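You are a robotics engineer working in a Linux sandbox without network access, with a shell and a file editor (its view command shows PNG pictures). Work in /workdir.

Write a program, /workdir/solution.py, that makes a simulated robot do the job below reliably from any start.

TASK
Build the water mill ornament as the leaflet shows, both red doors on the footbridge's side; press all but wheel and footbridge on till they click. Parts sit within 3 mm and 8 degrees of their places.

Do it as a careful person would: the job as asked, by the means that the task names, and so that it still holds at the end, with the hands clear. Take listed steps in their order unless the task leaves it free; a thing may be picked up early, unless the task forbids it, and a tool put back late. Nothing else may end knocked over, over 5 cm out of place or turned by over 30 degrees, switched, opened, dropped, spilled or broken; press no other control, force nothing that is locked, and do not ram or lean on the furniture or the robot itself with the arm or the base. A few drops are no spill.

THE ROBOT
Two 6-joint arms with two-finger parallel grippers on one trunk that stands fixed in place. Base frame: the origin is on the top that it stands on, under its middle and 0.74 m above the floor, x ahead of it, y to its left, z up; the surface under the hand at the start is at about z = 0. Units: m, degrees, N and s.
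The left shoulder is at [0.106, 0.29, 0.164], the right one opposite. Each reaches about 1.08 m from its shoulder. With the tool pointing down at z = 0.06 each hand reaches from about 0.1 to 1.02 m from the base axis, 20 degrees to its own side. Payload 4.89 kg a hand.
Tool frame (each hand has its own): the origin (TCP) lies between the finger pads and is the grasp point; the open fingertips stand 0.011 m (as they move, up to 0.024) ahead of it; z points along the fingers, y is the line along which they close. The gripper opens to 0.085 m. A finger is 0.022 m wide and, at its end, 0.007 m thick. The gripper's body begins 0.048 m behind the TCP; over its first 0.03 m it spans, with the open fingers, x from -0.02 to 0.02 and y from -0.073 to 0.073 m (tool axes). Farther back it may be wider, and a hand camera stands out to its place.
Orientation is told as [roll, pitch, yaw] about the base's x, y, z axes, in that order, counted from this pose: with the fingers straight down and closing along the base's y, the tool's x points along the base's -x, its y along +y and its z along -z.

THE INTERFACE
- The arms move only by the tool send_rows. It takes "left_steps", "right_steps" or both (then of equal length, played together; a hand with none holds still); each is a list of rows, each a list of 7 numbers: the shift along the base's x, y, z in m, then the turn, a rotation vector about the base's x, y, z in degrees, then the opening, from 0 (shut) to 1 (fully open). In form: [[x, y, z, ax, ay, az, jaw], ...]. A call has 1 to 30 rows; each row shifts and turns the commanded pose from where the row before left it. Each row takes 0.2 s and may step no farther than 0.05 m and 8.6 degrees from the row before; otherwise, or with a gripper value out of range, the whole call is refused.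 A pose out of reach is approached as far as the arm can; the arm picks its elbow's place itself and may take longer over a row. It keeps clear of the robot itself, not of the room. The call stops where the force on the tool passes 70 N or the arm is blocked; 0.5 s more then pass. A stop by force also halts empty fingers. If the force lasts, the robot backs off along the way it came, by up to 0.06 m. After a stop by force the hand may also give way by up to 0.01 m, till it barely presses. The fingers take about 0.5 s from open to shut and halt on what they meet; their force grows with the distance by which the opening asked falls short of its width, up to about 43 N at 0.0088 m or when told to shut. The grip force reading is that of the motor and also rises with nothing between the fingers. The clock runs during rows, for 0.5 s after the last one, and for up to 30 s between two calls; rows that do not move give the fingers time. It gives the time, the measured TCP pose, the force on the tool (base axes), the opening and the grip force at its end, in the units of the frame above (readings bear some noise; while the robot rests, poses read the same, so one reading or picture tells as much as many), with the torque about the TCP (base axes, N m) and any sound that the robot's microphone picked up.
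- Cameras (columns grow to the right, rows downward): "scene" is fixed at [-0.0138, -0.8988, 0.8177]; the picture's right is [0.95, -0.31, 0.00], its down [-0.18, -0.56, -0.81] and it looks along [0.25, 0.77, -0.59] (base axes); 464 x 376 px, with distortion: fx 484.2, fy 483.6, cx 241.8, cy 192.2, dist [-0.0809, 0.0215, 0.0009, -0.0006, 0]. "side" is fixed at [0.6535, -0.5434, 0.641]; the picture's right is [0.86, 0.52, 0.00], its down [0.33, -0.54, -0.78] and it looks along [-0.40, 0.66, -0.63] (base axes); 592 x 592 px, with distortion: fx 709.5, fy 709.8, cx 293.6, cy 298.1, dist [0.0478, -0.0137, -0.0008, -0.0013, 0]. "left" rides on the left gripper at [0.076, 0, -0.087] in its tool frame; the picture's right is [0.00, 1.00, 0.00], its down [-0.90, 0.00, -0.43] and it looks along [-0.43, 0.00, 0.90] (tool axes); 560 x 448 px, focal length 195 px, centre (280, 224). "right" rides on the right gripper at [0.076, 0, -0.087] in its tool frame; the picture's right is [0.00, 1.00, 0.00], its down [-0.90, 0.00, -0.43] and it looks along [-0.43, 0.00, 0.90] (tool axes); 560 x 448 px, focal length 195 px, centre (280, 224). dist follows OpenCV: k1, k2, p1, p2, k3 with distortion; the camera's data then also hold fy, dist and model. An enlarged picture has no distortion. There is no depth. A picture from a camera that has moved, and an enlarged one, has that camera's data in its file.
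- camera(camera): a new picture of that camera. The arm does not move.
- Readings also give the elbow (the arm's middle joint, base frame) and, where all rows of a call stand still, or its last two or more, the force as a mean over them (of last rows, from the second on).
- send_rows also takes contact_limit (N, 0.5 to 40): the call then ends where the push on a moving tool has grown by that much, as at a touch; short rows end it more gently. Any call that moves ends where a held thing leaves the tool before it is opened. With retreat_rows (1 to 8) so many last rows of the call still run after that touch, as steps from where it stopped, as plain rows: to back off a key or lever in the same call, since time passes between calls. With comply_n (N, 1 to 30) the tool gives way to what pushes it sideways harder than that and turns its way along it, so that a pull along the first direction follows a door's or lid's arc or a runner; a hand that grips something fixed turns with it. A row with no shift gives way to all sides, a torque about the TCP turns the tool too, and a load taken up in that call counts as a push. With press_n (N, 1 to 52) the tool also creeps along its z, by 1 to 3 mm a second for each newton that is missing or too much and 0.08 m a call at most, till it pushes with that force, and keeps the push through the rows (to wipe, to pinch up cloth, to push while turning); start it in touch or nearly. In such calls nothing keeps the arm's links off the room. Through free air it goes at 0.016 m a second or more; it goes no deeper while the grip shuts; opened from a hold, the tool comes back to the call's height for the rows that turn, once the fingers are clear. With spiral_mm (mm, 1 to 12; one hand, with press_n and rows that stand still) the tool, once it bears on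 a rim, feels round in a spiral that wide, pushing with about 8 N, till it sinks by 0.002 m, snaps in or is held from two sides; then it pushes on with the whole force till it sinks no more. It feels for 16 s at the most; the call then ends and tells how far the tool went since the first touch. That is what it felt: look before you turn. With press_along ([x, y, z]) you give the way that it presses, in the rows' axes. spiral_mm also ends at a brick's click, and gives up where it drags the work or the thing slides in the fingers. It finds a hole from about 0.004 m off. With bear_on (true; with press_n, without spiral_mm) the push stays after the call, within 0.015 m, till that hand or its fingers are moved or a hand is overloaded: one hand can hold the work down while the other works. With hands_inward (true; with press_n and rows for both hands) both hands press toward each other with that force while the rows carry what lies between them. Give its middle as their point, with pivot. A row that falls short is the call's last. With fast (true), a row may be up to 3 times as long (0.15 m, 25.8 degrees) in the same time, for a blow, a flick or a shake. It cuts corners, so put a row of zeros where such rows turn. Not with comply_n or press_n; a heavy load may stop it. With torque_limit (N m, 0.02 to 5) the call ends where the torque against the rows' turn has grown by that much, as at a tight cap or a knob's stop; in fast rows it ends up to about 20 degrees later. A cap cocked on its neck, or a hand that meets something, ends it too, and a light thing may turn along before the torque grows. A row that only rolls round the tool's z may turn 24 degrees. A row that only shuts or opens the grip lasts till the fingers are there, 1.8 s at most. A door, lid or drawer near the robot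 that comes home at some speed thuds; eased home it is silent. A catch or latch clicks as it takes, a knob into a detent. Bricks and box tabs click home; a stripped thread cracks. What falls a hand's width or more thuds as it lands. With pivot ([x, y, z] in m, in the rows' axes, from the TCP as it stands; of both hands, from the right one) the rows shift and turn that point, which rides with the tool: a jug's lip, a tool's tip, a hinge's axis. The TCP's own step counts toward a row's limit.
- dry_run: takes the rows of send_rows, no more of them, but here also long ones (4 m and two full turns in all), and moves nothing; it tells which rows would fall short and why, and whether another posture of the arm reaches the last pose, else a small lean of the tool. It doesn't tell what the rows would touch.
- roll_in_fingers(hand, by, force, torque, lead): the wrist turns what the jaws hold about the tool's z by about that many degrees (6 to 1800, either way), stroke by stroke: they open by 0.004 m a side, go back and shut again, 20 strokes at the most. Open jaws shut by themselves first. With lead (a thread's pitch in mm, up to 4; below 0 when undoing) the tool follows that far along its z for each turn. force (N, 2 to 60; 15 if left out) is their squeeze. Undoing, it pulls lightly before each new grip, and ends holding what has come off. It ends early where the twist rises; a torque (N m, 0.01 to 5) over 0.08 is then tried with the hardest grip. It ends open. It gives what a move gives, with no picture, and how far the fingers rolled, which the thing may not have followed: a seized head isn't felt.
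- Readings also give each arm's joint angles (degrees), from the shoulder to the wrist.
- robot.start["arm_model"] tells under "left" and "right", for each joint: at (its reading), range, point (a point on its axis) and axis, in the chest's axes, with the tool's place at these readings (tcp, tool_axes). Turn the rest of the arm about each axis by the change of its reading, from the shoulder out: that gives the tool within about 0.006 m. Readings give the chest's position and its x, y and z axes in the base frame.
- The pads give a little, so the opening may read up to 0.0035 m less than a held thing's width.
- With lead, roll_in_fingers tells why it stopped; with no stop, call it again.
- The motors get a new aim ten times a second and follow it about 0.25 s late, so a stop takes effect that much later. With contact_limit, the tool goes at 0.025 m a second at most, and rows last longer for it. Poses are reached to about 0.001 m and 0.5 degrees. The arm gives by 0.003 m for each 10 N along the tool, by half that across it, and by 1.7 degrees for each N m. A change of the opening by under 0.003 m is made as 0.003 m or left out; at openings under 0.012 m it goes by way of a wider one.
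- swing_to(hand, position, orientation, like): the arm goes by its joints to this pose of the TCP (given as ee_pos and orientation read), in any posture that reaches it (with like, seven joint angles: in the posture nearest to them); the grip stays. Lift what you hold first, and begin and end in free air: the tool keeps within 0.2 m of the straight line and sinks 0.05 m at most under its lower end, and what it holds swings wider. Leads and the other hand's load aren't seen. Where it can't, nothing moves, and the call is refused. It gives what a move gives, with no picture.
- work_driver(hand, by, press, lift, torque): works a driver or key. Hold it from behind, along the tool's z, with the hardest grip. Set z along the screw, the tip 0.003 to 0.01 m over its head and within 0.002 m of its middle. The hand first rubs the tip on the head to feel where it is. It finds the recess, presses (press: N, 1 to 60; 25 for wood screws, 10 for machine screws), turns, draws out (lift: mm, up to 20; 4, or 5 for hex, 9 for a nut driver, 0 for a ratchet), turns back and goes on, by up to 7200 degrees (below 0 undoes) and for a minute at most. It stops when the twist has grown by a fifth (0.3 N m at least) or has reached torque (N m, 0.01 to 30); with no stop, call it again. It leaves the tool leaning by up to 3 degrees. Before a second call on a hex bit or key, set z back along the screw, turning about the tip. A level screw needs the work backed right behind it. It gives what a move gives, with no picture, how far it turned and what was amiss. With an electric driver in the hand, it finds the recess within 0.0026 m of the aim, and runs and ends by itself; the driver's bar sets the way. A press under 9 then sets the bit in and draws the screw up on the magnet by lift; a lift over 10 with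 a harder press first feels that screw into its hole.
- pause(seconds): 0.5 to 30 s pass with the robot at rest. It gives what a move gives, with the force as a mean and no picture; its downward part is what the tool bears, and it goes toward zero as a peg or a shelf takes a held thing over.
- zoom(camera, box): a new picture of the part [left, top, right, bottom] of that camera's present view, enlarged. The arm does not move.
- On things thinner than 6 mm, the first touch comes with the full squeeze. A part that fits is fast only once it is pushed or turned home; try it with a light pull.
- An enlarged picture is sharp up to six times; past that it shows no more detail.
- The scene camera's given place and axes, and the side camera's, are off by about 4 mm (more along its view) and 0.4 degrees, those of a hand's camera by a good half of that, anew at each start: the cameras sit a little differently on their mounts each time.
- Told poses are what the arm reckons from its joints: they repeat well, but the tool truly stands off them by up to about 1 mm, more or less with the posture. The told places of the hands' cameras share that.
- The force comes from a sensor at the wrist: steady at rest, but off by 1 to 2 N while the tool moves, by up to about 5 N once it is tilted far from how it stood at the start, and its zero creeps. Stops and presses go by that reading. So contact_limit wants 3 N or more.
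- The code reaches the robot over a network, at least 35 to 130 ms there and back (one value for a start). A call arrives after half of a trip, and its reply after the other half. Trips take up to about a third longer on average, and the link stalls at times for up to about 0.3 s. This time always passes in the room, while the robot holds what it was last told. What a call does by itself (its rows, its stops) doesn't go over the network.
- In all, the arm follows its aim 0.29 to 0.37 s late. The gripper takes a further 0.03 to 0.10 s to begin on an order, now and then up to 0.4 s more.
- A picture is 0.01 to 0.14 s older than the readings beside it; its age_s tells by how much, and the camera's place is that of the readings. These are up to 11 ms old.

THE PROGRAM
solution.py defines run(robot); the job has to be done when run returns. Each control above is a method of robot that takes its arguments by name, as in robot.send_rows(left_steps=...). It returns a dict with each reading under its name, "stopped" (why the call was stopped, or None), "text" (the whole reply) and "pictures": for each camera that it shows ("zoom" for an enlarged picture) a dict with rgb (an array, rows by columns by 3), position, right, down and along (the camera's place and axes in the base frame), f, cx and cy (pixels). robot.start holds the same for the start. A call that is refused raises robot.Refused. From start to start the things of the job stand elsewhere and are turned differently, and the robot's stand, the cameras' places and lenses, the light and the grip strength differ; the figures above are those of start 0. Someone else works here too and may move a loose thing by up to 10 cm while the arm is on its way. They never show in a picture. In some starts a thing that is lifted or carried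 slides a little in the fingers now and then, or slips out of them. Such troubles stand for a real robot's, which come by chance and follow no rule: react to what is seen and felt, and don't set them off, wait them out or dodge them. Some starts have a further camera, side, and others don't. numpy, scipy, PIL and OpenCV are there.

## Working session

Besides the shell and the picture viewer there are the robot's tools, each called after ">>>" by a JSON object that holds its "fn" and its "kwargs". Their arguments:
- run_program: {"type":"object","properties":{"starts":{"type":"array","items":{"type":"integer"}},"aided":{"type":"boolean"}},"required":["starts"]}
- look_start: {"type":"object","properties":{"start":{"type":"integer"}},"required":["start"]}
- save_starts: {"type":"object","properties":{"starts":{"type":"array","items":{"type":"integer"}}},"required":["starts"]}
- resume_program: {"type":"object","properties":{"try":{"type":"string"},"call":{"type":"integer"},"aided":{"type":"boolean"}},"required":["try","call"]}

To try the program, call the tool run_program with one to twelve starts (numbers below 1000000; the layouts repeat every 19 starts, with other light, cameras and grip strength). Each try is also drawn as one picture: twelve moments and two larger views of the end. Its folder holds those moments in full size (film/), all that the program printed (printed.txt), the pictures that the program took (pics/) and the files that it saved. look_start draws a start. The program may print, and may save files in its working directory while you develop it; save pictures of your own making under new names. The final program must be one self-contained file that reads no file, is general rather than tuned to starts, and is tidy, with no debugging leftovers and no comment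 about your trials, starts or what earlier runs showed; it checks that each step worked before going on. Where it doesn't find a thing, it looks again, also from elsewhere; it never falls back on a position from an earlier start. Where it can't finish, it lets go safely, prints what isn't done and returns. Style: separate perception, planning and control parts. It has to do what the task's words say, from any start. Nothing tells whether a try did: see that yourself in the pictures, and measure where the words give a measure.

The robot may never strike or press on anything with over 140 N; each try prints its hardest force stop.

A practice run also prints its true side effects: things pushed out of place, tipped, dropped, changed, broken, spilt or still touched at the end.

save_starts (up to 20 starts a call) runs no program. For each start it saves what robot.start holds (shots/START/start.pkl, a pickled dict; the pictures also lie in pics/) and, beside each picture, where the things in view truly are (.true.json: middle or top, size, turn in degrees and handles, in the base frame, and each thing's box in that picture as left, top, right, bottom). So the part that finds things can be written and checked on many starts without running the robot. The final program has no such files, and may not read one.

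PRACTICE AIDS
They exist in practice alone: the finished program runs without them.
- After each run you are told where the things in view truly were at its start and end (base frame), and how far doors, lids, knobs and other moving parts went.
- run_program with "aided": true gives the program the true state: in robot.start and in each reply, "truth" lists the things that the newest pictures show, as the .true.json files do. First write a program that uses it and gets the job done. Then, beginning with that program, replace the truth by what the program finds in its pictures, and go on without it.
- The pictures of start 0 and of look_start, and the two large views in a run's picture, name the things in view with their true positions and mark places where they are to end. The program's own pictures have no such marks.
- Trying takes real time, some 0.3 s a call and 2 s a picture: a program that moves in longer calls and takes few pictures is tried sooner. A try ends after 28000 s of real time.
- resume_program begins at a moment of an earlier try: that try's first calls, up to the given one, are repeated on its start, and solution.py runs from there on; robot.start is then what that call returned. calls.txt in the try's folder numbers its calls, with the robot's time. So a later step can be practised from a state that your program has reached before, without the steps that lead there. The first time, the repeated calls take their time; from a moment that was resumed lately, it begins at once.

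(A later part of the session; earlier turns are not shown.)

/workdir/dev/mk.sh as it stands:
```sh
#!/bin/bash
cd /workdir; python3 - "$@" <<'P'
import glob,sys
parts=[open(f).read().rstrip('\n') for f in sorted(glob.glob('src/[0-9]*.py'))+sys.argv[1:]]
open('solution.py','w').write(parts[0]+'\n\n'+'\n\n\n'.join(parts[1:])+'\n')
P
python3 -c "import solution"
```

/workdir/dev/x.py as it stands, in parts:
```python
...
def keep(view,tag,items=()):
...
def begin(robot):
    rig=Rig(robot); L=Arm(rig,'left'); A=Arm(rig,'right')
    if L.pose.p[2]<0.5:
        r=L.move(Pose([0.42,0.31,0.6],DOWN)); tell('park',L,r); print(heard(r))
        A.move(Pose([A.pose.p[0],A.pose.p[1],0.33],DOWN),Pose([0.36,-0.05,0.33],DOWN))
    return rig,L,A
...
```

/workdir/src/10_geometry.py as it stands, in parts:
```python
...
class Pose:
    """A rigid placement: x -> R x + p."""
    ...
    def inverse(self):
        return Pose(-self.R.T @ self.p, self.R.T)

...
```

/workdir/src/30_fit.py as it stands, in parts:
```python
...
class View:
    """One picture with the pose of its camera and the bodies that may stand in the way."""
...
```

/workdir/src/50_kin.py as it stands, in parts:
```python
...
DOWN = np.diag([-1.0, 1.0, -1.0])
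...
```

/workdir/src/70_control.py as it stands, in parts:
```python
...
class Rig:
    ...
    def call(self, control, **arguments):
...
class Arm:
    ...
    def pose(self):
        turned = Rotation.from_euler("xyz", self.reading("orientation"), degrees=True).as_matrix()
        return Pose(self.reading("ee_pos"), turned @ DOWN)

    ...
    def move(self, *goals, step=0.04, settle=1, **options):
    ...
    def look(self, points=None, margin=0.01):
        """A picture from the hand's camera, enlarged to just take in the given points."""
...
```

```bash
cd /workdir; cat runs/011_start18/printed.txt | grep -v -E '^(  view|lift|at t|  target|lying|put)' | sed 's/ T \[[^]]*\]//; s/stopped in row.*/STOP/' | cut -c1-230 | head -90
```

```text
park t=2.5 p [419.5 310.  600.2] o [-0.1, -0.1, 0.1] F [ 0.2 -0.2  0.4] op 0.0852 g 0.1 
[]
mount [76.40 0.34 -88.90] rpy -25.50 -0.00 90.00 -> [80.69 -0.60 -90.97] rpy -25.78 -0.22 90.06
base [222.08 -2.59 9.00] rpy -0.02 -0.09 -90.02
air [(0.4, 1), (0.66, -1)]
shut t=40.7 p [ 317.9 -141.5   34.3] o [0.0, -0.1, 51.8] F [-0.2 -0.6 -0.5] op 0.0136 g 38.1 
inhand air [-11.00 -0.00 18.56] rpy 90.00 -0.16 90.00 -> [-10.25 -0.03 18.60] rpy 90.42 -0.14 90.13 0.66
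inhand air [-10.25 -0.03 18.60] rpy 90.42 -0.14 90.13 -> [-10.35 -0.08 18.78] rpy 90.51 -0.06 90.26 0.60
see air [324.56 -69.75 15.81] rpy -90.09 0.04 -150.05 0.67
shut t=68.7 p [338.  -93.1  34.9] o [0.1, 45.3, -60.0] F [ 0.4 -3.3 -1.8] op 0.0136 g 37.2 
inhand air [5.30 0.00 32.38] rpy 135.00 -0.03 -90.03 -> [6.02 -0.08 31.99] rpy 135.74 -0.25 -90.18 0.58
base again [221.76 -2.46 8.79] rpy 0.05 -0.12 -90.15 0.3640845080440603
inhand air [6.02 -0.08 31.99] rpy 135.74 -0.25 -90.18 -> [6.51 -0.02 31.22] rpy 136.50 -0.19 -90.00 0.60
above t=83.1 p [261.7 -76.4  66.3] o [-0.1, -43.7, 169.7] F [ 1.3 -0.8 -1.6] op 0.0136 g 37.4 
touch t=85.0 p [261.7 -76.3  62.4] o [-0.1, -43.7, 169.7] F [ 2.5 -0.6 -0.7] op 0.0136 g 38.0 STOP
spiral t=90.2 p [262.6 -77.6  53.8] o [0.0, -44.5, 170.1] F [ 2.  -1.8 -1.2] op 0.0136 g 37.7 STOP
['the right tool went since the first touch: [0.0008, -0.0012, -0.0081]', 'heard: snap']
press8 t=91.7 p [262.8 -77.6  53.7] o [0.1, -44.7, 170.1] F [-0.3 -2.5  9.7] op 0.0136 g 38.2 
press12 t=93.2 p [262.9 -77.6  53.6] o [0.2, -44.8, 170.0] F [-1.  -2.6 13.8] op 0.0136 g 37.3 
press16 t=94.7 p [263.  -77.6  53.5] o [0.2, -45.1, 170.0] F [-1.5 -2.7 17.7] op 0.0136 g 37.4 
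press20 t=96.2 p [263.  -77.6  53.5] o [0.2, -45.0, 170.0] F [ 1.5 -2.4 17.5] op 0.0136 g 37.8 
press25 t=97.7 p [263.1 -77.6  53.4] o [0.2, -45.2, 170.0] F [ 0.5 -2.8 24.1] op 0.0136 g 37.7 
see air [244.06 -74.31 27.53] rpy -0.38 0.08 82.56 0.62
rel [71.83 22.51 18.57] rpy -0.32 -0.03 172.71
toptouch t=114.5 p [243.6 -74.2  72.9] o [-0.2, -0.1, -0.2] F [-0.1  0.1  0.4] op 0.0 g 28.4 STOP
  seat [243.5356 -74.4292  73.3394]
press10 t=116.1 p [243.8 -74.1  72.8] o [-0.2, -0.1, -0.2] F [-2.  -1.6  8.3] op 0.0 g 28.1 
press20 t=117.5 p [243.8 -74.1  72.7] o [0.0, -0.3, -0.2] F [-2.6 -1.1 21.2] op 0.0 g 28.0 
press25 t=119.0 p [243.8 -74.1  72.6] o [0.0, -0.3, -0.2] F [-1.1 -1.  20.4] op 0.0 g 28.0 
press30 t=120.6 p [243.8 -74.   72.6] o [0.1, -0.5, -0.2] F [-0.8 -2.9 29.7] op 0.0 g 28.4 
press35 t=122.1 p [243.8 -74.   72.5] o [0.1, -0.5, -0.2] F [-1.8 -3.8 34.9] op 0.0 g 28.4 
press40 t=123.6 p [243.9 -74.   72.5] o [0.2, -0.5, -0.2] F [-3.6 -1.7 39.5] op 0.0 g 27.9 
press45 t=125.1 p [243.8 -74.   72.5] o [0.3, -0.7, -0.2] F [-2.1 -2.  44.6] op 0.0 g 27.7 
press50 t=126.5 p [243.9 -74.   72.4] o [0.3, -0.7, -0.2] F [-2.7 -3.1 50. ] op 0.0 g 27.8 
green [(0.56, 1), (0.1, -1)]
shut t=146.8 p [326.2  11.6  33.3] o [-0.1, 1.1, -179.3] F [-0.7 -1.  -0.3] op 0.0184 g 37.3 
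inhand green [-7.73 0.00 14.72] rpy -82.00 0.00 -90.00 -> [-7.62 0.06 12.90] rpy -80.61 0.01 -89.91 0.48
inhand green [-7.62 0.06 12.90] rpy -80.61 0.01 -89.91 -> [-7.43 -0.01 12.74] rpy -80.92 -0.21 -89.82 0.48
see green [340.84 40.42 19.15] rpy 96.75 0.70 14.64 0.57
shut t=175.1 p [348.1  12.   32.7] o [-0.6, 51.5, -75.9] F [ 0.4 -3.3  0.1] op 0.0188 g 38.1 
inhand green [7.07 0.00 30.47] rpy -135.00 0.00 90.00 -> [8.68 0.12 30.70] rpy -135.29 0.14 90.06 0.52
base again [222.33 -2.61 8.99] rpy 0.03 -0.35 -89.72 0.40389373198628004
inhand green [8.68 0.12 30.70] rpy -135.29 0.14 90.06 -> [10.63 -0.03 30.83] rpy -132.57 0.01 89.90 0.44
above t=190.9 p [239.3  99.3  67.4] o [0.5, -47.2, 179.8] F [ 1.8  0.  -1.4] op 0.0184 g 38.0 
touch t=193.3 p [240.1  99.9  60.2] o [0.5, -47.2, 179.8] F [ 2.  -0.5 -1.9] op 0.0184 g 37.6 STOP
spiral t=210.9 p [239.8  97.1  56.8] o [-0.1, -48.3, 179.6] F [-0.6  4.8  8.2] op 0.0184 g 37.8 
['the right tool went since the first touch: [-0.0004, -0.0029, -0.0014]']
press8 t=212.4 p [239.8  97.1  56.8] o [0.1, -48.2, 179.6] F [ 1.7  1.9 10.2] op 0.0184 g 37.8 
press12 t=213.9 p [239.8  97.1  56.8] o [0.1, -48.2, 179.6] F [ 1.9  2.  10.7] op 0.0184 g 38.2 
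press16 t=215.4 p [239.9  97.1  56.6] o [0.0, -48.5, 179.6] F [ 1.3  1.3 16.6] op 0.0184 g 38.1 
press20 t=216.9 p [240.1  97.1  56.5] o [0.1, -48.6, 179.6] F [ 1.2  1.2 19.3] op 0.0184 g 37.3 
press25 t=218.4 p [239.9  97.5  55.5] o [0.1, -48.7, 179.5] F [-0.5  0.5 26.5] op 0.0184 g 37.7 
   ['heard: snap']
see green [222.79 97.62 25.81] rpy 0.21 0.10 -95.33 0.40
rel [-100.13 0.97 17.43] rpy 0.15 0.44 -5.61
red [(0.6, 1), (0.09, -1)]
shut t=249.0 p [ 367.8 -148.9   34.9] o [0.6, -0.3, 167.7] F [-0.3 -0.7  0.8] op 0.0188 g 37.4 
inhand red [-7.73 0.00 14.72] rpy -82.00 0.00 -90.00 -> [-8.33 0.15 15.27] rpy -82.05 -0.37 -89.91 0.44
inhand red [-8.33 0.15 15.27] rpy -82.05 -0.37 -89.91 -> [-7.79 -0.03 13.95] rpy -81.50 -0.36 -89.86 0.47
see red [339.48 -19.51 20.20] rpy 98.06 0.37 14.49 0.61
shut t=277.0 p [346.9 -47.   33.3] o [-0.6, 53.3, -75.9] F [ 0.2 -4.  -1.2] op 0.0188 g 38.1 
inhand red [7.07 0.00 30.47] rpy -135.00 0.00 90.00 -> [7.11 0.00 30.24] rpy -136.71 0.09 89.94 0.45
stand t=285.7 p [335.4 -14.   36.9] o [0.4, -43.2, -90.4] F [-0.6  4.2 -0.9] op 0.0188 g 37.9 STOP
[ 0.335  -0.0144  0.0359]
see red [336.00 -30.62 8.52] rpy 0.11 -0.26 -0.99 0.51
shut t=301.4 p [335.5 -31.2  42.8] o [-0.2, -0.4, -1.1] F [-0.6 -0.5  0.1] op 0.0188 g 37.5 
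inhand red [0.00 0.00 34.42] rpy 180.00 0.00 180.00 -> [-0.23 -0.02 34.43] rpy 179.91 0.27 -179.98 0.37
base again [221.44 -4.40 8.39] rpy -0.21 -0.39 -89.36 0.5504597699330422
inhand red [-0.23 -0.02 34.43] rpy 179.91 0.27 -179.98 -> [-0.26 0.04 34.36] rpy -179.97 1.00 -179.84 0.37
above t=310.2 p [ 206.6 -107.2   73.5] o [-0.2, 0.5, -89.4] F [-0.4  0.1 -0.6] op 0.0188 g 38.0 
touch t=313.9 p [ 207.1 -107.1   62.3] o [-0.2, 0.5, -89.4] F [-0.6 -1.3  0.7] op 0.0188 g 37.2 STOP
press8 t=315.5 p [ 207.4 -106.8   62. ] o [-0.1, 0.4, -89.4] F [-1.2 -1.8  8.4] op 0.0188 g 37.7 
press12 t=317.0 p [ 207.5 -106.7   62. ] o [-0.1, 0.4, -89.4] F [-2.9 -3.1 12. ] op 0.0188 g 38.4 
press16 t=318.5 p [ 207.4 -106.6   61.9] o [0.1, 0.4, -89.4] F [-1.5 -3.9 18.6] op 0.0188 g 38.3 
press20 t=320.0 p [ 207.4 -106.7   61.9] o [0.0, 0.6, -89.4] F [-1.5 -1.7 19.8] op 0.0188 g 37.7 
press25 t=321.5 p [ 207.5 -106.7   61.8] o [0.0, 0.6, -89.4] F [-3.2 -2.3 24.9] op 0.0188 g 37.9 
press30 t=323.0 p [ 206.9 -106.8   60.8] o [0.2, 0.6, -89.3] F [-2.3 -2.9 26. ] op 0.0188 g 37.6 
   ['heard: snap']
see red [207.75 -107.09 24.29] rpy 0.21 -0.36 -90.40 0.42
rel [102.63 -14.89 15.16] rpy 0.41 0.03 -1.04
see bridge [311.87 -216.50 9.04] rpy 0.07 0.53 1.76 0.60
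shut t=343.5 p [ 312.2 -217.2   34.5] o [0.0, 0.6, 2.0] F [-0.6 -0.5  0.5] op 0.026 g 37.9 
inhand bridge [0.00 0.00 26.04] rpy 180.00 0.00 180.00 -> [-0.02 -0.02 25.93] rpy -179.97 0.99 -179.99 0.54
base again [221.61 -5.14 9.00] rpy -0.08 -0.46 -89.29 0.4259403992080876
inhand bridge [-0.02 -0.02 25.93] rpy -179.97 0.99 -179.99 -> [0.52 -0.05 25.76] rpy -179.98 3.85 179.89 0.02
above t=351.4 p [179.8 -35.6  65.1] o [0.0, 4.3, 90.6] F [-0.7 -0.5 -0.4] op 0.0 g 29.1 
touch t=355.3 p [179.9 -35.4  51.5] o [0.0, 4.3, 90.6] F [-0.5 -0.6  0.2] op 0.0 g 28.3 
see bridge [179.77 -37.59 26.80] rpy 0.06 3.22 91.56 0.04
rel [32.07 -42.27 17.48] rpy -0.03 2.76 -179.15
```

```bash
cd /workdir; cat > dev/e5.py <<'P'
def pano(rig,arm,pts,tag):
    camera=arm.pose@arm.mount; whole=rig.robot.start["pictures"][arm.hand]; size=np.array([560.,448.])
    local=camera.inverse()(pts); px=local[:,:2]/local[:,2:]*whole['f']+size/2
    low,high=np.clip(px.min(0),0,size),np.clip(px.max(0),0,size)
    half=size/2*np.clip(((high-low)/size).max(),1/6,1); mid=np.clip((low+high)/2,half,size-half)
    T=[[rig.call('zoom',camera=arm.hand,box=[float(x) for x in np.r_[mid+half*[i-1,j-1],mid+half*[i,j]]])['pictures']['zoom'] for i in(0,1)] for j in (0,1)]
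    print(mid,half,[(t['f'],t['cx'],t['cy'],t['rgb'].shape) for r in T for t in r])
    pic=dict(T[0][0]); pic['rgb']=np.vstack([np.hstack([t['rgb'] for t in r]) for r in T])
    v=View(pic,camera); v.tool=arm.pose; keep(v,tag)
def run(robot):
    rig,L,A=begin(robot)
    A.move(Pose([0.34,0,0.38],DOWN)); keep(A.look(),'wide')
    truth={t['name']:t for t in rig.readings['truth']}
    c=np.array(truth['ornament rock base']['centre'])*0+(truth['blue project board']['centre'] if 'blue project board' in truth else [0.27,0,0])
    pts=np.array([[c[0]+a,c[1]+b,0] for a in(-0.26,0.2) for b in(-0.34,0.34)])
    A.move(Pose([c[0]+0.01,c[1],0.38],DOWN)); pano(rig,A,pts,'pano')
    truth.update({t['name']:t for t in rig.readings['truth']})
    pickle.dump(truth,open('truth.pkl','wb'))
P
bash dev/mk.sh dev/x.py dev/e5.py
```

```text
(no output)
```

>>> {"fn": "run_program", "kwargs": {"starts": [25], "aided": true}}

```text
start 25: the program ran to its end; ended at 8 s after 9 calls; force stops 0; side effects: none; picture: runs/012_start25/film.png
truly, at the start (base frame, m): ornament rock base middle [0.21, -0.006, 0.037], turned -89.0 degrees; mill wheel middle [0.3, -0.2, 0.047], turned -90.0 degrees; footbridge middle [0.422, -0.128, 0.019], turned -84.0 degrees; air stone middle [0.441, -0.19, 0.016], turned 173.0 degrees; stone mill storey middle [0.387, 0.278, 0.032], turned 80.0 degrees; timbered mill storey middle [0.364, 0.127, 0.029], turned -60.0 degrees; mill roof middle [0.431, 0.019, 0.03], turned 168.0 degrees; chimney pot middle [0.358, 0.019, 0.016], turned -118.0 degrees; green plastic plant middle [0.345, -0.135, 0.015], turned 176.0 degrees; red plastic plant middle [0.387, -0.049, 0.015], turned 69.0 degrees; water mill leaflet middle [0.642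, -0.032, 0.133], turned -90.0 degrees; orange towel middle [0.439, 0.469, 0.022], its own corners [[0.529, 0.48, 0.003], [0.446, 0.569, 0.003], [0.355, 0.58, 0.022], [0.358, 0.341, 0.005]], 30% lying open; wooden wheel rest middle [0.3, -0.2, 0.031], turned -90.0 degrees; blue project board middle [0.37, 0.0, 0.005], turned -90.0 degrees
truly, at the end (base frame, m): ornament rock base middle [0.21, -0.006, 0.037], turned -89.0 degrees; mill wheel middle [0.3, -0.2, 0.047], turned -90.0 degrees; footbridge middle [0.422, -0.128, 0.019], turned -84.0 degrees; air stone middle [0.441, -0.19, 0.016], turned 173.0 degrees; stone mill storey middle [0.387, 0.278, 0.032], turned 80.0 degrees; timbered mill storey middle [0.364, 0.127, 0.029], turned -60.0 degrees; mill roof middle [0.431, 0.019, 0.03], turned 168.0 degrees; chimney pot middle [0.358, 0.019, 0.016], turned -118.0 degrees; green plastic plant middle [0.345, -0.135, 0.015], turned 176.0 degrees; red plastic plant middle [0.387, -0.049, 0.015], turned 69.0 degrees; blue project board middle [0.37, 0.0, 0.005], turned -90.0 degrees; water mill leaflet middle [0.642, -0.032, 0.133], turned -90.0 degrees; wooden wheel rest middle [0.3, -0.2, 0.031], turned -90.0 degrees
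park t=2.3 p [419.4 309.7 600.5] o [0.0, -0.1, 0.0] F [0.1 0.2 0.2] T [-0.03, 0.01, -0.02] op 0.0853 g 0.1 
[]
[279.8854 155.8904] [194.863  155.8904] [(559.4, 560.3, 643.6, (448, 560, 3)), (559.5, 0.4, 643.7, (448, 560, 3)), (559.4, 560.3, 195.7, (448, 560, 3)), (559.5, 0.4, 195.7, (448, 560, 3))]
```

View /workdir/runs/012_start25/v002_pano.jpg

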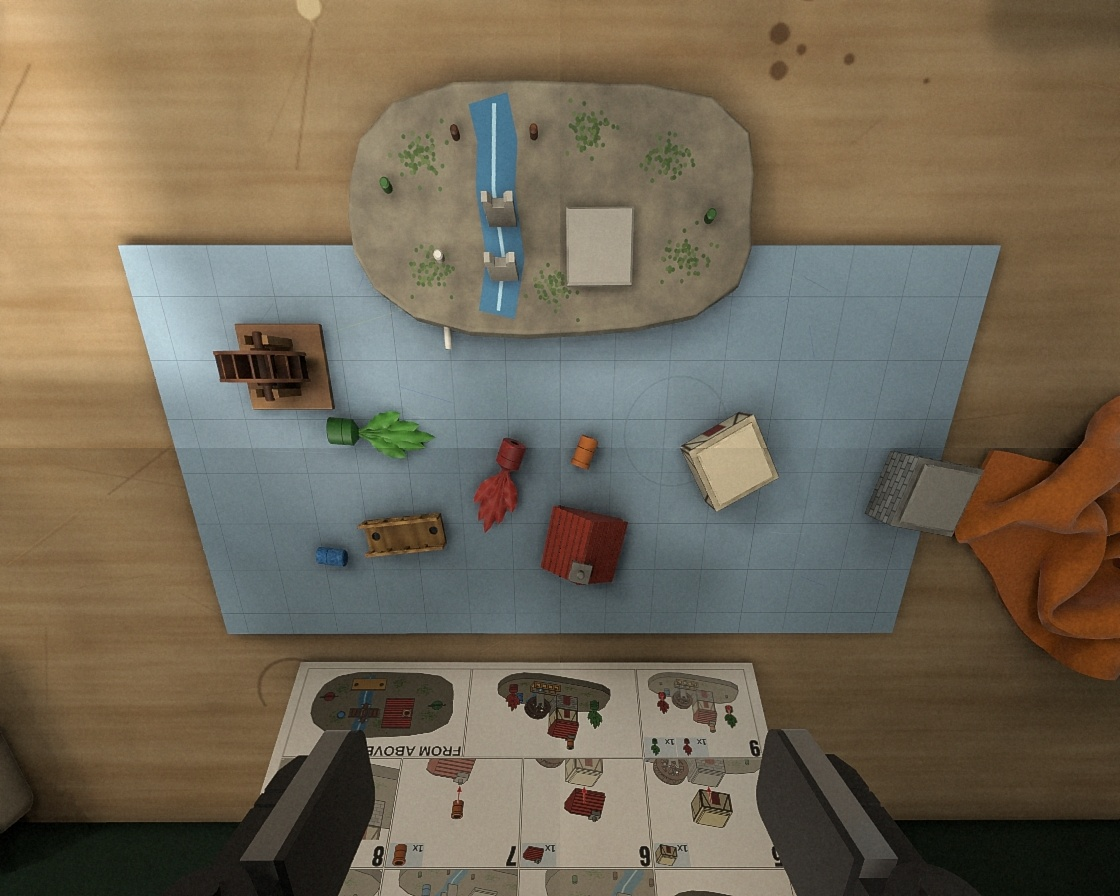

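```bash
cd /workdir; sed -i '/print(mid,half/d' dev/e5.py; sed -i "s/; tell('park',L,r); print(heard(r))/; print(heard(r),L.force)/" dev/x.py; bash dev/mk.sh dev/x.py dev/e5.py
```

```text
(no output)
```

>>> {"fn": "run_program", "kwargs": {"starts": [19,20,22,23,24,26,27,28,29,31,33,34], "aided": true}}

```text
start 19: the program ran to its end; ended at 9 s after 9 calls; force stops 0; side effects: none; picture: runs/013_start19/film.png
truly, at the start (base frame, m): ornament rock base middle [0.259, 0.044, 0.038], turned -149.0 degrees; mill wheel middle [0.308, -0.163, 0.047], turned -88.0 degrees; footbridge middle [0.5, -0.123, 0.019], turned -127.0 degrees; air stone middle [0.398, -0.126, 0.016], turned 107.0 degrees; stone mill storey middle [0.362, 0.324, 0.032], turned 99.0 degrees; timbered mill storey middle [0.442, 0.252, 0.029], turned 26.0 degrees; mill roof middle [0.446, 0.157, 0.03], turned -88.0 degrees; chimney pot middle [0.437, -0.062, 0.016], turned 138.0 degrees; green plastic plant middle [0.445, -0.025, 0.015], turned 51.0 degrees; red plastic plant middle [0.499, 0.082, 0.015], turned -37.0 degrees; water mill leaflet middle [0.635, 0.049, 0.133], turned -88.0 degrees; orange towel middle [0.439, 0.519, 0.022], its own corners [[0.529, 0.53, 0.003], [0.446, 0.619, 0.003], [0.355, 0.63, 0.022], [0.358, 0.391, 0.005]], 30% lying open; wooden wheel rest middle [0.308, -0.163, 0.031], turned -88.0 degrees; blue project board middle [0.37, 0.039, 0.005], turned -88.0 degrees
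truly, at the end (base frame, m): ornament rock base middle [0.259, 0.044, 0.038], turned -149.0 degrees; mill wheel middle [0.308, -0.163, 0.047], turned -88.0 degrees; footbridge middle [0.5, -0.123, 0.019], turned -127.0 degrees; air stone middle [0.398, -0.126, 0.016], turned 107.0 degrees; stone mill storey middle [0.362, 0.324, 0.032], turned 99.0 degrees; timbered mill storey middle [0.442, 0.252, 0.029], turned 26.0 degrees; mill roof middle [0.446, 0.157, 0.03], turned -88.0 degrees; chimney pot middle [0.437, -0.062, 0.016], turned 138.0 degrees; green plastic plant middle [0.445, -0.025, 0.015], turned 51.0 degrees; red plastic plant middle [0.499, 0.082, 0.015], turned -37.0 degrees; blue project board middle [0.37, 0.039, 0.005], turned -88.0 degrees; water mill leaflet middle [0.635, 0.049, 0.133], turned -88.0 degrees; wooden wheel rest middle [0.308, -0.163, 0.031], turned -88.0 degrees
[] [ 0.1  0.  -0.2]

start 20: the program ran to its end; ended at 10 s after 9 calls; force stops 0; side effects: none; picture: runs/013_start20/film.png
truly, at the start (base frame, m): ornament rock base middle [0.195, -0.183, 0.038], turned -178.0 degrees; mill wheel middle [0.237, -0.307, 0.047], turned -88.0 degrees; footbridge middle [0.337, -0.31, 0.019], turned -88.0 degrees; air stone middle [0.379, -0.013, 0.016], turned -110.0 degrees; stone mill storey middle [0.401, 0.131, 0.032], turned -68.0 degrees; timbered mill storey middle [0.312, 0.076, 0.029], turned 68.0 degrees; mill roof middle [0.397, 0.051, 0.03], turned -174.0 degrees; chimney pot middle [0.466, -0.006, 0.007], turned -13.0 degrees; green plastic plant middle [0.375, -0.193, 0.015], turned 46.0 degrees; red plastic plant middle [0.418, -0.287, 0.015], turned -146.0 degrees; water mill leaflet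 middle [0.577, -0.021, 0.133], turned -92.0 degrees; blue project board middle [0.301, -0.105, 0.005], turned -88.0 degrees; wooden wheel rest middle [0.237, -0.307, 0.031], turned -88.0 degrees; orange towel middle [0.389, 0.369, 0.022], its own corners [[0.479, 0.38, 0.003], [0.396, 0.469, 0.003], [0.305, 0.48, 0.022], [0.308, 0.241, 0.005]], 30% lying open
truly, at the end (base frame, m): ornament rock base middle [0.195, -0.183, 0.038], turned -178.0 degrees; mill wheel middle [0.237, -0.307, 0.047], turned -88.0 degrees; footbridge middle [0.337, -0.31, 0.019], turned -88.0 degrees; air stone middle [0.379, -0.013, 0.016], turned -110.0 degrees; stone mill storey middle [0.401, 0.131, 0.032], turned -68.0 degrees; timbered mill storey middle [0.312, 0.076, 0.029], turned 68.0 degrees; mill roof middle [0.397, 0.051, 0.03], turned -174.0 degrees; chimney pot middle [0.466, -0.006, 0.007], turned -13.0 degrees; green plastic plant middle [0.375, -0.193, 0.015], turned 46.0 degrees; red plastic plant middle [0.418, -0.287, 0.015], turned -146.0 degrees; blue project board middle [0.301, -0.105, 0.005], turned -88.0 degrees; water mill leaflet middle [0.577, -0.021, 0.133], turned -92.0 degrees; wooden wheel rest middle [0.237, -0.307, 0.031], turned -88.0 degrees
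[] [-0.2 -0.1  0. ]

start 22: the program ran to its end; ended at 9 s after 9 calls; force stops 0; side effects: none; picture: runs/013_start22/film.png
truly, at the start (base frame, m): ornament rock base middle [0.202, -0.015, 0.038], turned -4.0 degrees; mill wheel middle [0.24, -0.253, 0.047], turned -90.0 degrees; footbridge middle [0.38, -0.268, 0.019], turned -154.0 degrees; air stone middle [0.351, -0.154, 0.016], turned 93.0 degrees; stone mill storey middle [0.167, 0.148, 0.032], turned -69.0 degrees; timbered mill storey middle [0.348, 0.139, 0.029], turned 59.0 degrees; mill roof middle [0.386, 0.044, 0.03], turned 8.0 degrees; chimney pot middle [0.431, 0.15, 0.016], turned -178.0 degrees; green plastic plant middle [0.455, 0.041, 0.012], turned 124.0 degrees; red plastic plant middle [0.391, -0.091, 0.015], turned 12.0 degrees; water mill leaflet middle [0.588, -0.085, 0.133], turned -90.0 degrees; blue project board middle [0.309, -0.053, 0.005], turned -90.0 degrees; wooden wheel rest middle [0.24, -0.253, 0.031], turned -90.0 degrees; orange towel middle [0.389, 0.419, 0.022], its own corners [[0.479, 0.43, 0.003], [0.396, 0.519, 0.003], [0.305, 0.53, 0.022], [0.308, 0.291, 0.005]], 30% lying open
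truly, at the end (base frame, m): ornament rock base middle [0.202, -0.015, 0.038], turned -4.0 degrees; mill wheel middle [0.24, -0.253, 0.047], turned -90.0 degrees; footbridge middle [0.38, -0.268, 0.019], turned -154.0 degrees; air stone middle [0.351, -0.154, 0.016], turned 93.0 degrees; stone mill storey middle [0.167, 0.148, 0.032], turned -69.0 degrees; timbered mill storey middle [0.348, 0.139, 0.029], turned 59.0 degrees; mill roof middle [0.386, 0.044, 0.03], turned 8.0 degrees; chimney pot middle [0.431, 0.15, 0.016], turned -178.0 degrees; green plastic plant middle [0.455, 0.041, 0.012], turned 124.0 degrees; red plastic plant middle [0.391, -0.091, 0.015], turned 12.0 degrees; blue project board middle [0.309, -0.053, 0.005], turned -90.0 degrees; water mill leaflet middle [0.588, -0.085, 0.133], turned -90.0 degrees; wooden wheel rest middle [0.24, -0.253, 0.031], turned -90.0 degrees
[] [-0.3  0.   0.2]

start 23: the program ran to its end; ended at 8 s after 9 calls; force stops 0; side effects: none; picture: runs/013_start23/film.png
truly, at the start (base frame, m): ornament rock base middle [0.265, 0.017, 0.038], turned -159.0 degrees; mill wheel middle [0.287, -0.207, 0.047], turned -92.0 degrees; footbridge middle [0.503, -0.017, 0.019], turned -89.0 degrees; air stone middle [0.477, 0.128, 0.016], turned 156.0 degrees; stone mill storey middle [0.32, 0.235, 0.032], turned -103.0 degrees; timbered mill storey middle [0.408, 0.186, 0.029], turned -80.0 degrees; mill roof middle [0.489, 0.192, 0.03], turned 96.0 degrees; chimney pot middle [0.473, -0.142, 0.016], turned 112.0 degrees; green plastic plant middle [0.353, -0.212, 0.015], turned 27.0 degrees; red plastic plant middle [0.457, -0.223, 0.015], turned -173.0 degrees; water mill leaflet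 middle [0.635, 0.0, 0.133], turned -90.0 degrees; orange towel middle [0.439, 0.469, 0.022], its own corners [[0.529, 0.48, 0.003], [0.446, 0.569, 0.003], [0.355, 0.58, 0.022], [0.358, 0.341, 0.005]], 30% lying open; blue project board middle [0.364, -0.01, 0.005], turned -92.0 degrees; wooden wheel rest middle [0.287, -0.207, 0.031], turned -92.0 degrees
truly, at the end (base frame, m): ornament rock base middle [0.265, 0.017, 0.038], turned -159.0 degrees; mill wheel middle [0.287, -0.207, 0.047], turned -92.0 degrees; footbridge middle [0.503, -0.017, 0.019], turned -89.0 degrees; air stone middle [0.477, 0.128, 0.016], turned 156.0 degrees; stone mill storey middle [0.32, 0.235, 0.032], turned -103.0 degrees; timbered mill storey middle [0.408, 0.186, 0.029], turned -80.0 degrees; mill roof middle [0.489, 0.192, 0.03], turned 96.0 degrees; chimney pot middle [0.473, -0.142, 0.016], turned 112.0 degrees; green plastic plant middle [0.353, -0.212, 0.015], turned 27.0 degrees; red plastic plant middle [0.457, -0.223, 0.015], turned -173.0 degrees; blue project board middle [0.364, -0.01, 0.005], turned -92.0 degrees; water mill leaflet middle [0.635, 0.0, 0.133], turned -90.0 degrees; wooden wheel rest middle [0.287, -0.207, 0.031], turned -92.0 degrees
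[] [ 0.2  0.2 -1.1]

start 24: the program ran to its end; ended at 8 s after 9 calls; force stops 0; side effects: none; picture: runs/013_start24/film.png
truly, at the start (base frame, m): ornament rock base middle [0.276, -0.041, 0.038], turned 0.0 degrees; mill wheel middle [0.3, -0.25, 0.047], turned -90.0 degrees; footbridge middle [0.373, -0.197, 0.019], turned 79.0 degrees; air stone middle [0.501, -0.001, 0.016], turned -138.0 degrees; stone mill storey middle [0.49, 0.179, 0.032], turned -74.0 degrees; timbered mill storey middle [0.346, 0.094, 0.029], turned 8.0 degrees; mill roof middle [0.467, 0.07, 0.03], turned -117.0 degrees; chimney pot middle [0.506, -0.059, 0.016], turned -97.0 degrees; green plastic plant middle [0.461, -0.021, 0.015], turned 110.0 degrees; red plastic plant middle [0.459, -0.25, 0.015], turned -106.0 degrees; orange towel middle [0.439, 0.419, 0.022], its own corners [[0.529, 0.43, 0.003], [0.446, 0.519, 0.003], [0.355, 0.53, 0.022], [0.358, 0.291, 0.005]], 30% lying open; water mill leaflet middle [0.65, -0.054, 0.133], turned -90.0 degrees; blue project board middle [0.37, -0.05, 0.005], turned -90.0 degrees; wooden wheel rest middle [0.3, -0.25, 0.031], turned -90.0 degrees
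truly, at the end (base frame, m): ornament rock base middle [0.276, -0.041, 0.038], turned 0.0 degrees; mill wheel middle [0.3, -0.25, 0.047], turned -90.0 degrees; footbridge middle [0.373, -0.197, 0.019], turned 79.0 degrees; air stone middle [0.501, -0.001, 0.016], turned -138.0 degrees; stone mill storey middle [0.49, 0.179, 0.032], turned -74.0 degrees; timbered mill storey middle [0.346, 0.094, 0.029], turned 8.0 degrees; mill roof middle [0.467, 0.07, 0.03], turned -117.0 degrees; chimney pot middle [0.506, -0.059, 0.016], turned -97.0 degrees; green plastic plant middle [0.461, -0.021, 0.015], turned 110.0 degrees; red plastic plant middle [0.459, -0.25, 0.015], turned -106.0 degrees; blue project board middle [0.37, -0.05, 0.005], turned -90.0 degrees; water mill leaflet middle [0.65, -0.054, 0.133], turned -90.0 degrees; wooden wheel rest middle [0.3, -0.25, 0.031], turned -90.0 degrees
[] [ 0.6 -0.1  0.1]

start 26: the program ran to its end; ended at 8 s after 9 calls; force stops 0; side effects: none; picture: runs/013_start26/film.png
truly, at the start (base frame, m): ornament rock base middle [0.277, -0.082, 0.038], turned -173.0 degrees; mill wheel middle [0.3, -0.25, 0.047], turned -90.0 degrees; footbridge middle [0.426, -0.256, 0.019], turned -19.0 degrees; air stone middle [0.331, 0.103, 0.016], turned 100.0 degrees; stone mill storey middle [0.325, 0.206, 0.032], turned 49.0 degrees; timbered mill storey middle [0.486, -0.132, 0.029], turned 159.0 degrees; mill roof middle [0.477, 0.162, 0.03], turned 21.0 degrees; chimney pot middle [0.46, 0.053, 0.016], turned 113.0 degrees; green plastic plant middle [0.487, 0.005, 0.015], turned 49.0 degrees; red plastic plant middle [0.489, -0.218, 0.015], turned -89.0 degrees; water mill leaflet middle [0.646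, -0.091, 0.133], turned -91.0 degrees; wooden wheel rest middle [0.3, -0.25, 0.031], turned -90.0 degrees; orange towel middle [0.439, 0.419, 0.022], its own corners [[0.529, 0.43, 0.003], [0.446, 0.519, 0.003], [0.355, 0.53, 0.022], [0.358, 0.291, 0.005]], 30% lying open; blue project board middle [0.37, -0.05, 0.005], turned -90.0 degrees
truly, at the end (base frame, m): ornament rock base middle [0.277, -0.082, 0.038], turned -173.0 degrees; mill wheel middle [0.3, -0.25, 0.047], turned -90.0 degrees; footbridge middle [0.426, -0.256, 0.019], turned -19.0 degrees; air stone middle [0.331, 0.103, 0.016], turned 100.0 degrees; stone mill storey middle [0.325, 0.206, 0.032], turned 49.0 degrees; timbered mill storey middle [0.486, -0.132, 0.029], turned 159.0 degrees; mill roof middle [0.477, 0.162, 0.03], turned 21.0 degrees; chimney pot middle [0.46, 0.053, 0.016], turned 113.0 degrees; green plastic plant middle [0.487, 0.005, 0.015], turned 49.0 degrees; red plastic plant middle [0.489, -0.218, 0.015], turned -89.0 degrees; blue project board middle [0.37, -0.05, 0.005], turned -90.0 degrees; water mill leaflet middle [0.646, -0.091, 0.133], turned -91.0 degrees; wooden wheel rest middle [0.3, -0.25, 0.031], turned -90.0 degrees
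[] [ 0.4 -0.1 -0.9]

start 27: the program ran to its end; ended at 7 s after 9 calls; force stops 0; side effects: none; picture: runs/013_start27/film.png
truly, at the start (base frame, m): ornament rock base middle [0.22, 0.043, 0.038], turned -92.0 degrees; mill wheel middle [0.194, -0.156, 0.047], turned -92.0 degrees; footbridge middle [0.331, -0.13, 0.019], turned 170.0 degrees; air stone middle [0.362, 0.21, 0.016], turned -131.0 degrees; stone mill storey middle [0.332, 0.318, 0.032], turned -142.0 degrees; timbered mill storey middle [0.244, 0.227, 0.029], turned -136.0 degrees; mill roof middle [0.352, 0.155, 0.03], turned -92.0 degrees; chimney pot middle [0.251, -0.133, 0.016], turned 170.0 degrees; green plastic plant middle [0.368, -0.042, 0.015], turned -64.0 degrees; red plastic plant middle [0.355, 0.018, 0.015], turned -38.0 degrees; water mill leaflet middle [0.54, 0.062, 0.133], turned -91.0 degrees; orange towel middle [0.339, 0.519, 0.022], its own corners [[0.429, 0.531, 0.003], [0.346, 0.62, 0.003], [0.254, 0.63, 0.022], [0.258, 0.391, 0.005]], 30% lying open; blue project board middle [0.269, 0.042, 0.005], turned -92.0 degrees; wooden wheel rest middle [0.194, -0.156, 0.031], turned -92.0 degrees
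truly, at the end (base frame, m): ornament rock base middle [0.22, 0.043, 0.038], turned -92.0 degrees; mill wheel middle [0.194, -0.156, 0.047], turned -92.0 degrees; footbridge middle [0.331, -0.13, 0.019], turned 170.0 degrees; air stone middle [0.362, 0.21, 0.016], turned -131.0 degrees; stone mill storey middle [0.332, 0.318, 0.032], turned -142.0 degrees; timbered mill storey middle [0.244, 0.227, 0.029], turned -136.0 degrees; mill roof middle [0.352, 0.155, 0.03], turned -92.0 degrees; chimney pot middle [0.251, -0.133, 0.016], turned 170.0 degrees; green plastic plant middle [0.368, -0.042, 0.015], turned -64.0 degrees; red plastic plant middle [0.355, 0.018, 0.015], turned -38.0 degrees; blue project board middle [0.269, 0.042, 0.005], turned -92.0 degrees; water mill leaflet middle [0.54, 0.062, 0.133], turned -91.0 degrees; wooden wheel rest middle [0.194, -0.156, 0.031], turned -92.0 degrees
[] [-0.6  0.  -1. ]

start 28: the program ran to its end; ended at 8 s after 9 calls; force stops 0; side effects: none; picture: runs/013_start28/film.png
truly, at the start (base frame, m): ornament rock base middle [0.25, -0.034, 0.038], turned -63.0 degrees; mill wheel middle [0.289, -0.244, 0.047], turned -91.0 degrees; footbridge middle [0.427, -0.257, 0.019], turned 11.0 degrees; air stone middle [0.42, -0.042, 0.016], turned 122.0 degrees; stone mill storey middle [0.24, 0.172, 0.032], turned 138.0 degrees; timbered mill storey middle [0.376, 0.155, 0.029], turned -91.0 degrees; mill roof middle [0.48, 0.086, 0.03], turned -160.0 degrees; chimney pot middle [0.484, -0.022, 0.016], turned 162.0 degrees; green plastic plant middle [0.499, -0.249, 0.013], turned 135.0 degrees; red plastic plant middle [0.417, -0.183, 0.015], turned 159.0 degrees; water mill leaflet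 middle [0.637, -0.056, 0.133], turned -91.0 degrees; blue project board middle [0.362, -0.045, 0.005], turned -91.0 degrees; wooden wheel rest middle [0.289, -0.244, 0.031], turned -91.0 degrees
truly, at the end (base frame, m): ornament rock base middle [0.25, -0.034, 0.038], turned -63.0 degrees; mill wheel middle [0.289, -0.244, 0.047], turned -91.0 degrees; footbridge middle [0.427, -0.257, 0.019], turned 11.0 degrees; air stone middle [0.42, -0.042, 0.016], turned 122.0 degrees; stone mill storey middle [0.24, 0.172, 0.032], turned 138.0 degrees; timbered mill storey middle [0.376, 0.155, 0.029], turned -91.0 degrees; mill roof middle [0.48, 0.086, 0.03], turned -160.0 degrees; chimney pot middle [0.484, -0.022, 0.016], turned 162.0 degrees; green plastic plant middle [0.499, -0.249, 0.013], turned 135.0 degrees; red plastic plant middle [0.417, -0.183, 0.015], turned 159.0 degrees; blue project board middle [0.362, -0.045, 0.005], turned -91.0 degrees; water mill leaflet middle [0.637, -0.056, 0.133], turned -91.0 degrees; wooden wheel rest middle [0.289, -0.244, 0.031], turned -91.0 degrees
[] [ 0.  -0.2 -0.4]

start 29: the program ran to its end; ended at 8 s after 9 calls; force stops 0; side effects: none; picture: runs/013_start29/film.png
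truly, at the start (base frame, m): ornament rock base middle [0.164, -0.011, 0.037], turned 82.0 degrees; mill wheel middle [0.25, -0.2, 0.047], turned -90.0 degrees; footbridge middle [0.319, -0.062, 0.019], turned 163.0 degrees; air stone middle [0.429, -0.088, 0.016], turned 102.0 degrees; stone mill storey middle [0.349, 0.28, 0.032], turned 156.0 degrees; timbered mill storey middle [0.284, 0.208, 0.029], turned 92.0 degrees; mill roof middle [0.434, 0.109, 0.03], turned -63.0 degrees; chimney pot middle [0.423, 0.038, 0.016], turned 127.0 degrees; green plastic plant middle [0.462, -0.151, 0.014], turned 32.0 degrees; red plastic plant middle [0.449, -0.031, 0.015], turned 16.0 degrees; water mill leaflet middle [0.59, -0.016, 0.133], turned -89.0 degrees; orange towel middle [0.389, 0.469, 0.022], its own corners [[0.479, 0.48, 0.003], [0.396, 0.569, 0.003], [0.305, 0.58, 0.022], [0.308, 0.341, 0.005]], 30% lying open; wooden wheel rest middle [0.25, -0.2, 0.031], turned -90.0 degrees; blue project board middle [0.32, 0.0, 0.005], turned -90.0 degrees
truly, at the end (base frame, m): ornament rock base middle [0.164, -0.011, 0.037], turned 82.0 degrees; mill wheel middle [0.25, -0.2, 0.047], turned -90.0 degrees; footbridge middle [0.319, -0.062, 0.019], turned 163.0 degrees; air stone middle [0.429, -0.088, 0.016], turned 102.0 degrees; stone mill storey middle [0.349, 0.28, 0.032], turned 156.0 degrees; timbered mill storey middle [0.284, 0.208, 0.029], turned 92.0 degrees; mill roof middle [0.434, 0.109, 0.03], turned -63.0 degrees; chimney pot middle [0.423, 0.038, 0.016], turned 127.0 degrees; green plastic plant middle [0.462, -0.151, 0.014], turned 32.0 degrees; red plastic plant middle [0.449, -0.031, 0.015], turned 16.0 degrees; blue project board middle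 [0.32, 0.0, 0.005], turned -90.0 degrees; water mill leaflet middle [0.59, -0.016, 0.133], turned -89.0 degrees; wooden wheel rest middle [0.25, -0.2, 0.031], turned -90.0 degrees
[] [ 0.  -0.1 -0.2]

start 31: the program ran to its end; ended at 8 s after 9 calls; force stops 0; side effects: none; picture: runs/013_start31/film.png
truly, at the start (base frame, m): ornament rock base middle [0.212, 0.03, 0.038], turned -93.0 degrees; mill wheel middle [0.181, -0.168, 0.047], turned -93.0 degrees; footbridge middle [0.375, -0.001, 0.019], turned -64.0 degrees; air stone middle [0.3, 0.013, 0.016], turned 90.0 degrees; stone mill storey middle [0.116, 0.239, 0.029], turned 21.0 degrees; timbered mill storey middle [0.307, 0.241, 0.029], turned -9.0 degrees; mill roof middle [0.365, 0.142, 0.03], turned 6.0 degrees; chimney pot middle [0.249, 0.198, 0.016], turned -133.0 degrees; green plastic plant middle [0.376, -0.071, 0.015], turned -128.0 degrees; red plastic plant middle [0.332, -0.18, 0.015], turned -7.0 degrees; water mill leaflet middle [0.535, 0.05, 0.133], turned -90.0 degrees; orange towel middle [0.339, 0.519, 0.022], its own corners [[0.429, 0.53, 0.003], [0.346, 0.619, 0.003], [0.255, 0.63, 0.022], [0.258, 0.391, 0.005]], 30% lying open; blue project board middle [0.262, 0.028, 0.005], turned -93.0 degrees; wooden wheel rest middle [0.181, -0.168, 0.031], turned -93.0 degrees
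truly, at the end (base frame, m): ornament rock base middle [0.212, 0.03, 0.038], turned -93.0 degrees; mill wheel middle [0.181, -0.168, 0.047], turned -93.0 degrees; footbridge middle [0.375, -0.001, 0.019], turned -64.0 degrees; air stone middle [0.3, 0.013, 0.016], turned 90.0 degrees; stone mill storey middle [0.116, 0.239, 0.029], turned 21.0 degrees; timbered mill storey middle [0.307, 0.241, 0.029], turned -9.0 degrees; mill roof middle [0.365, 0.142, 0.03], turned 6.0 degrees; chimney pot middle [0.249, 0.198, 0.016], turned -133.0 degrees; green plastic plant middle [0.376, -0.071, 0.015], turned -128.0 degrees; red plastic plant middle [0.332, -0.18, 0.015], turned -7.0 degrees; blue project board middle [0.262, 0.028, 0.005], turned -93.0 degrees; water mill leaflet middle [0.535, 0.05, 0.133], turned -90.0 degrees; wooden wheel rest middle [0.181, -0.168, 0.031], turned -93.0 degrees
[] [-0.2  0.2 -0.4]

start 33: the program ran to its end; ended at 8 s after 9 calls; force stops 0; side effects: none; picture: runs/013_start33/film.png
truly, at the start (base frame, m): ornament rock base middle [0.206, -0.039, 0.038], turned -88.0 degrees; mill wheel middle [0.191, -0.238, 0.047], turned -88.0 degrees; footbridge middle [0.268, -0.238, 0.019], turned -169.0 degrees; air stone middle [0.363, -0.053, 0.016], turned 146.0 degrees; stone mill storey middle [0.342, 0.189, 0.032], turned -92.0 degrees; timbered mill storey middle [0.324, -0.005, 0.029], turned 10.0 degrees; mill roof middle [0.332, 0.081, 0.03], turned -88.0 degrees; chimney pot middle [0.433, -0.101, 0.007], turned 9.0 degrees; green plastic plant middle [0.312, -0.097, 0.015], turned -72.0 degrees; red plastic plant middle [0.39, -0.221, 0.015], turned -154.0 degrees; water mill leaflet middle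 [0.548, -0.022, 0.133], turned -90.0 degrees; orange towel middle [0.339, 0.419, 0.022], its own corners [[0.429, 0.43, 0.003], [0.346, 0.519, 0.003], [0.255, 0.53, 0.022], [0.258, 0.291, 0.005]], 30% lying open; wooden wheel rest middle [0.191, -0.238, 0.031], turned -88.0 degrees; blue project board middle [0.255, -0.036, 0.005], turned -88.0 degrees
truly, at the end (base frame, m): ornament rock base middle [0.206, -0.039, 0.038], turned -88.0 degrees; mill wheel middle [0.191, -0.238, 0.047], turned -88.0 degrees; footbridge middle [0.268, -0.238, 0.019], turned -169.0 degrees; air stone middle [0.363, -0.053, 0.016], turned 146.0 degrees; stone mill storey middle [0.342, 0.189, 0.032], turned -92.0 degrees; timbered mill storey middle [0.324, -0.005, 0.029], turned 10.0 degrees; mill roof middle [0.332, 0.081, 0.03], turned -88.0 degrees; chimney pot middle [0.433, -0.101, 0.007], turned 9.0 degrees; green plastic plant middle [0.312, -0.097, 0.015], turned -72.0 degrees; red plastic plant middle [0.39, -0.221, 0.015], turned -154.0 degrees; blue project board middle [0.255, -0.036, 0.005], turned -88.0 degrees; water mill leaflet middle [0.548, -0.022, 0.133], turned -90.0 degrees; wooden wheel rest middle [0.191, -0.238, 0.031], turned -88.0 degrees
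[] [ 0.1 -0.1 -0.2]

start 34: the program ran to its end; ended at 9 s after 9 calls; force stops 0; side effects: none; picture: runs/013_start34/film.png
truly, at the start (base frame, m): ornament rock base middle [0.276, 0.027, 0.038], turned 178.0 degrees; mill wheel middle [0.294, -0.134, 0.047], turned -92.0 degrees; footbridge middle [0.475, -0.158, 0.019], turned 4.0 degrees; air stone middle [0.364, -0.14, 0.016], turned -107.0 degrees; stone mill storey middle [0.295, 0.245, 0.032], turned 9.0 degrees; timbered mill storey middle [0.431, 0.258, 0.029], turned 116.0 degrees; mill roof middle [0.397, 0.167, 0.03], turned -147.0 degrees; chimney pot middle [0.534, 0.218, 0.007], turned -1.0 degrees; green plastic plant middle [0.5, -0.064, 0.012], turned -122.0 degrees; red plastic plant middle [0.484, 0.033, 0.015], turned -17.0 degrees; water mill leaflet middle [0.639, 0.039, 0.133], turned -90.0 degrees; wooden wheel rest middle [0.294, -0.134, 0.031], turned -92.0 degrees; blue project board middle [0.37, 0.064, 0.005], turned -92.0 degrees; orange towel middle [0.439, 0.519, 0.022], its own corners [[0.529, 0.53, 0.003], [0.446, 0.619, 0.003], [0.355, 0.63, 0.022], [0.358, 0.391, 0.005]], 30% lying open
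truly, at the end (base frame, m): ornament rock base middle [0.276, 0.027, 0.038], turned 178.0 degrees; mill wheel middle [0.294, -0.134, 0.047], turned -92.0 degrees; footbridge middle [0.475, -0.158, 0.019], turned 4.0 degrees; air stone middle [0.364, -0.14, 0.016], turned -107.0 degrees; stone mill storey middle [0.295, 0.245, 0.032], turned 9.0 degrees; timbered mill storey middle [0.431, 0.258, 0.029], turned 116.0 degrees; mill roof middle [0.397, 0.167, 0.03], turned -147.0 degrees; chimney pot middle [0.534, 0.218, 0.007], turned -1.0 degrees; green plastic plant middle [0.5, -0.064, 0.012], turned -122.0 degrees; red plastic plant middle [0.484, 0.033, 0.015], turned -17.0 degrees; blue project board middle [0.37, 0.064, 0.005], turned -92.0 degrees; water mill leaflet middle [0.639, 0.039, 0.133], turned -90.0 degrees; wooden wheel rest middle [0.294, -0.134, 0.031], turned -92.0 degrees
[] [ 0.3  0.1 -0.2]
```

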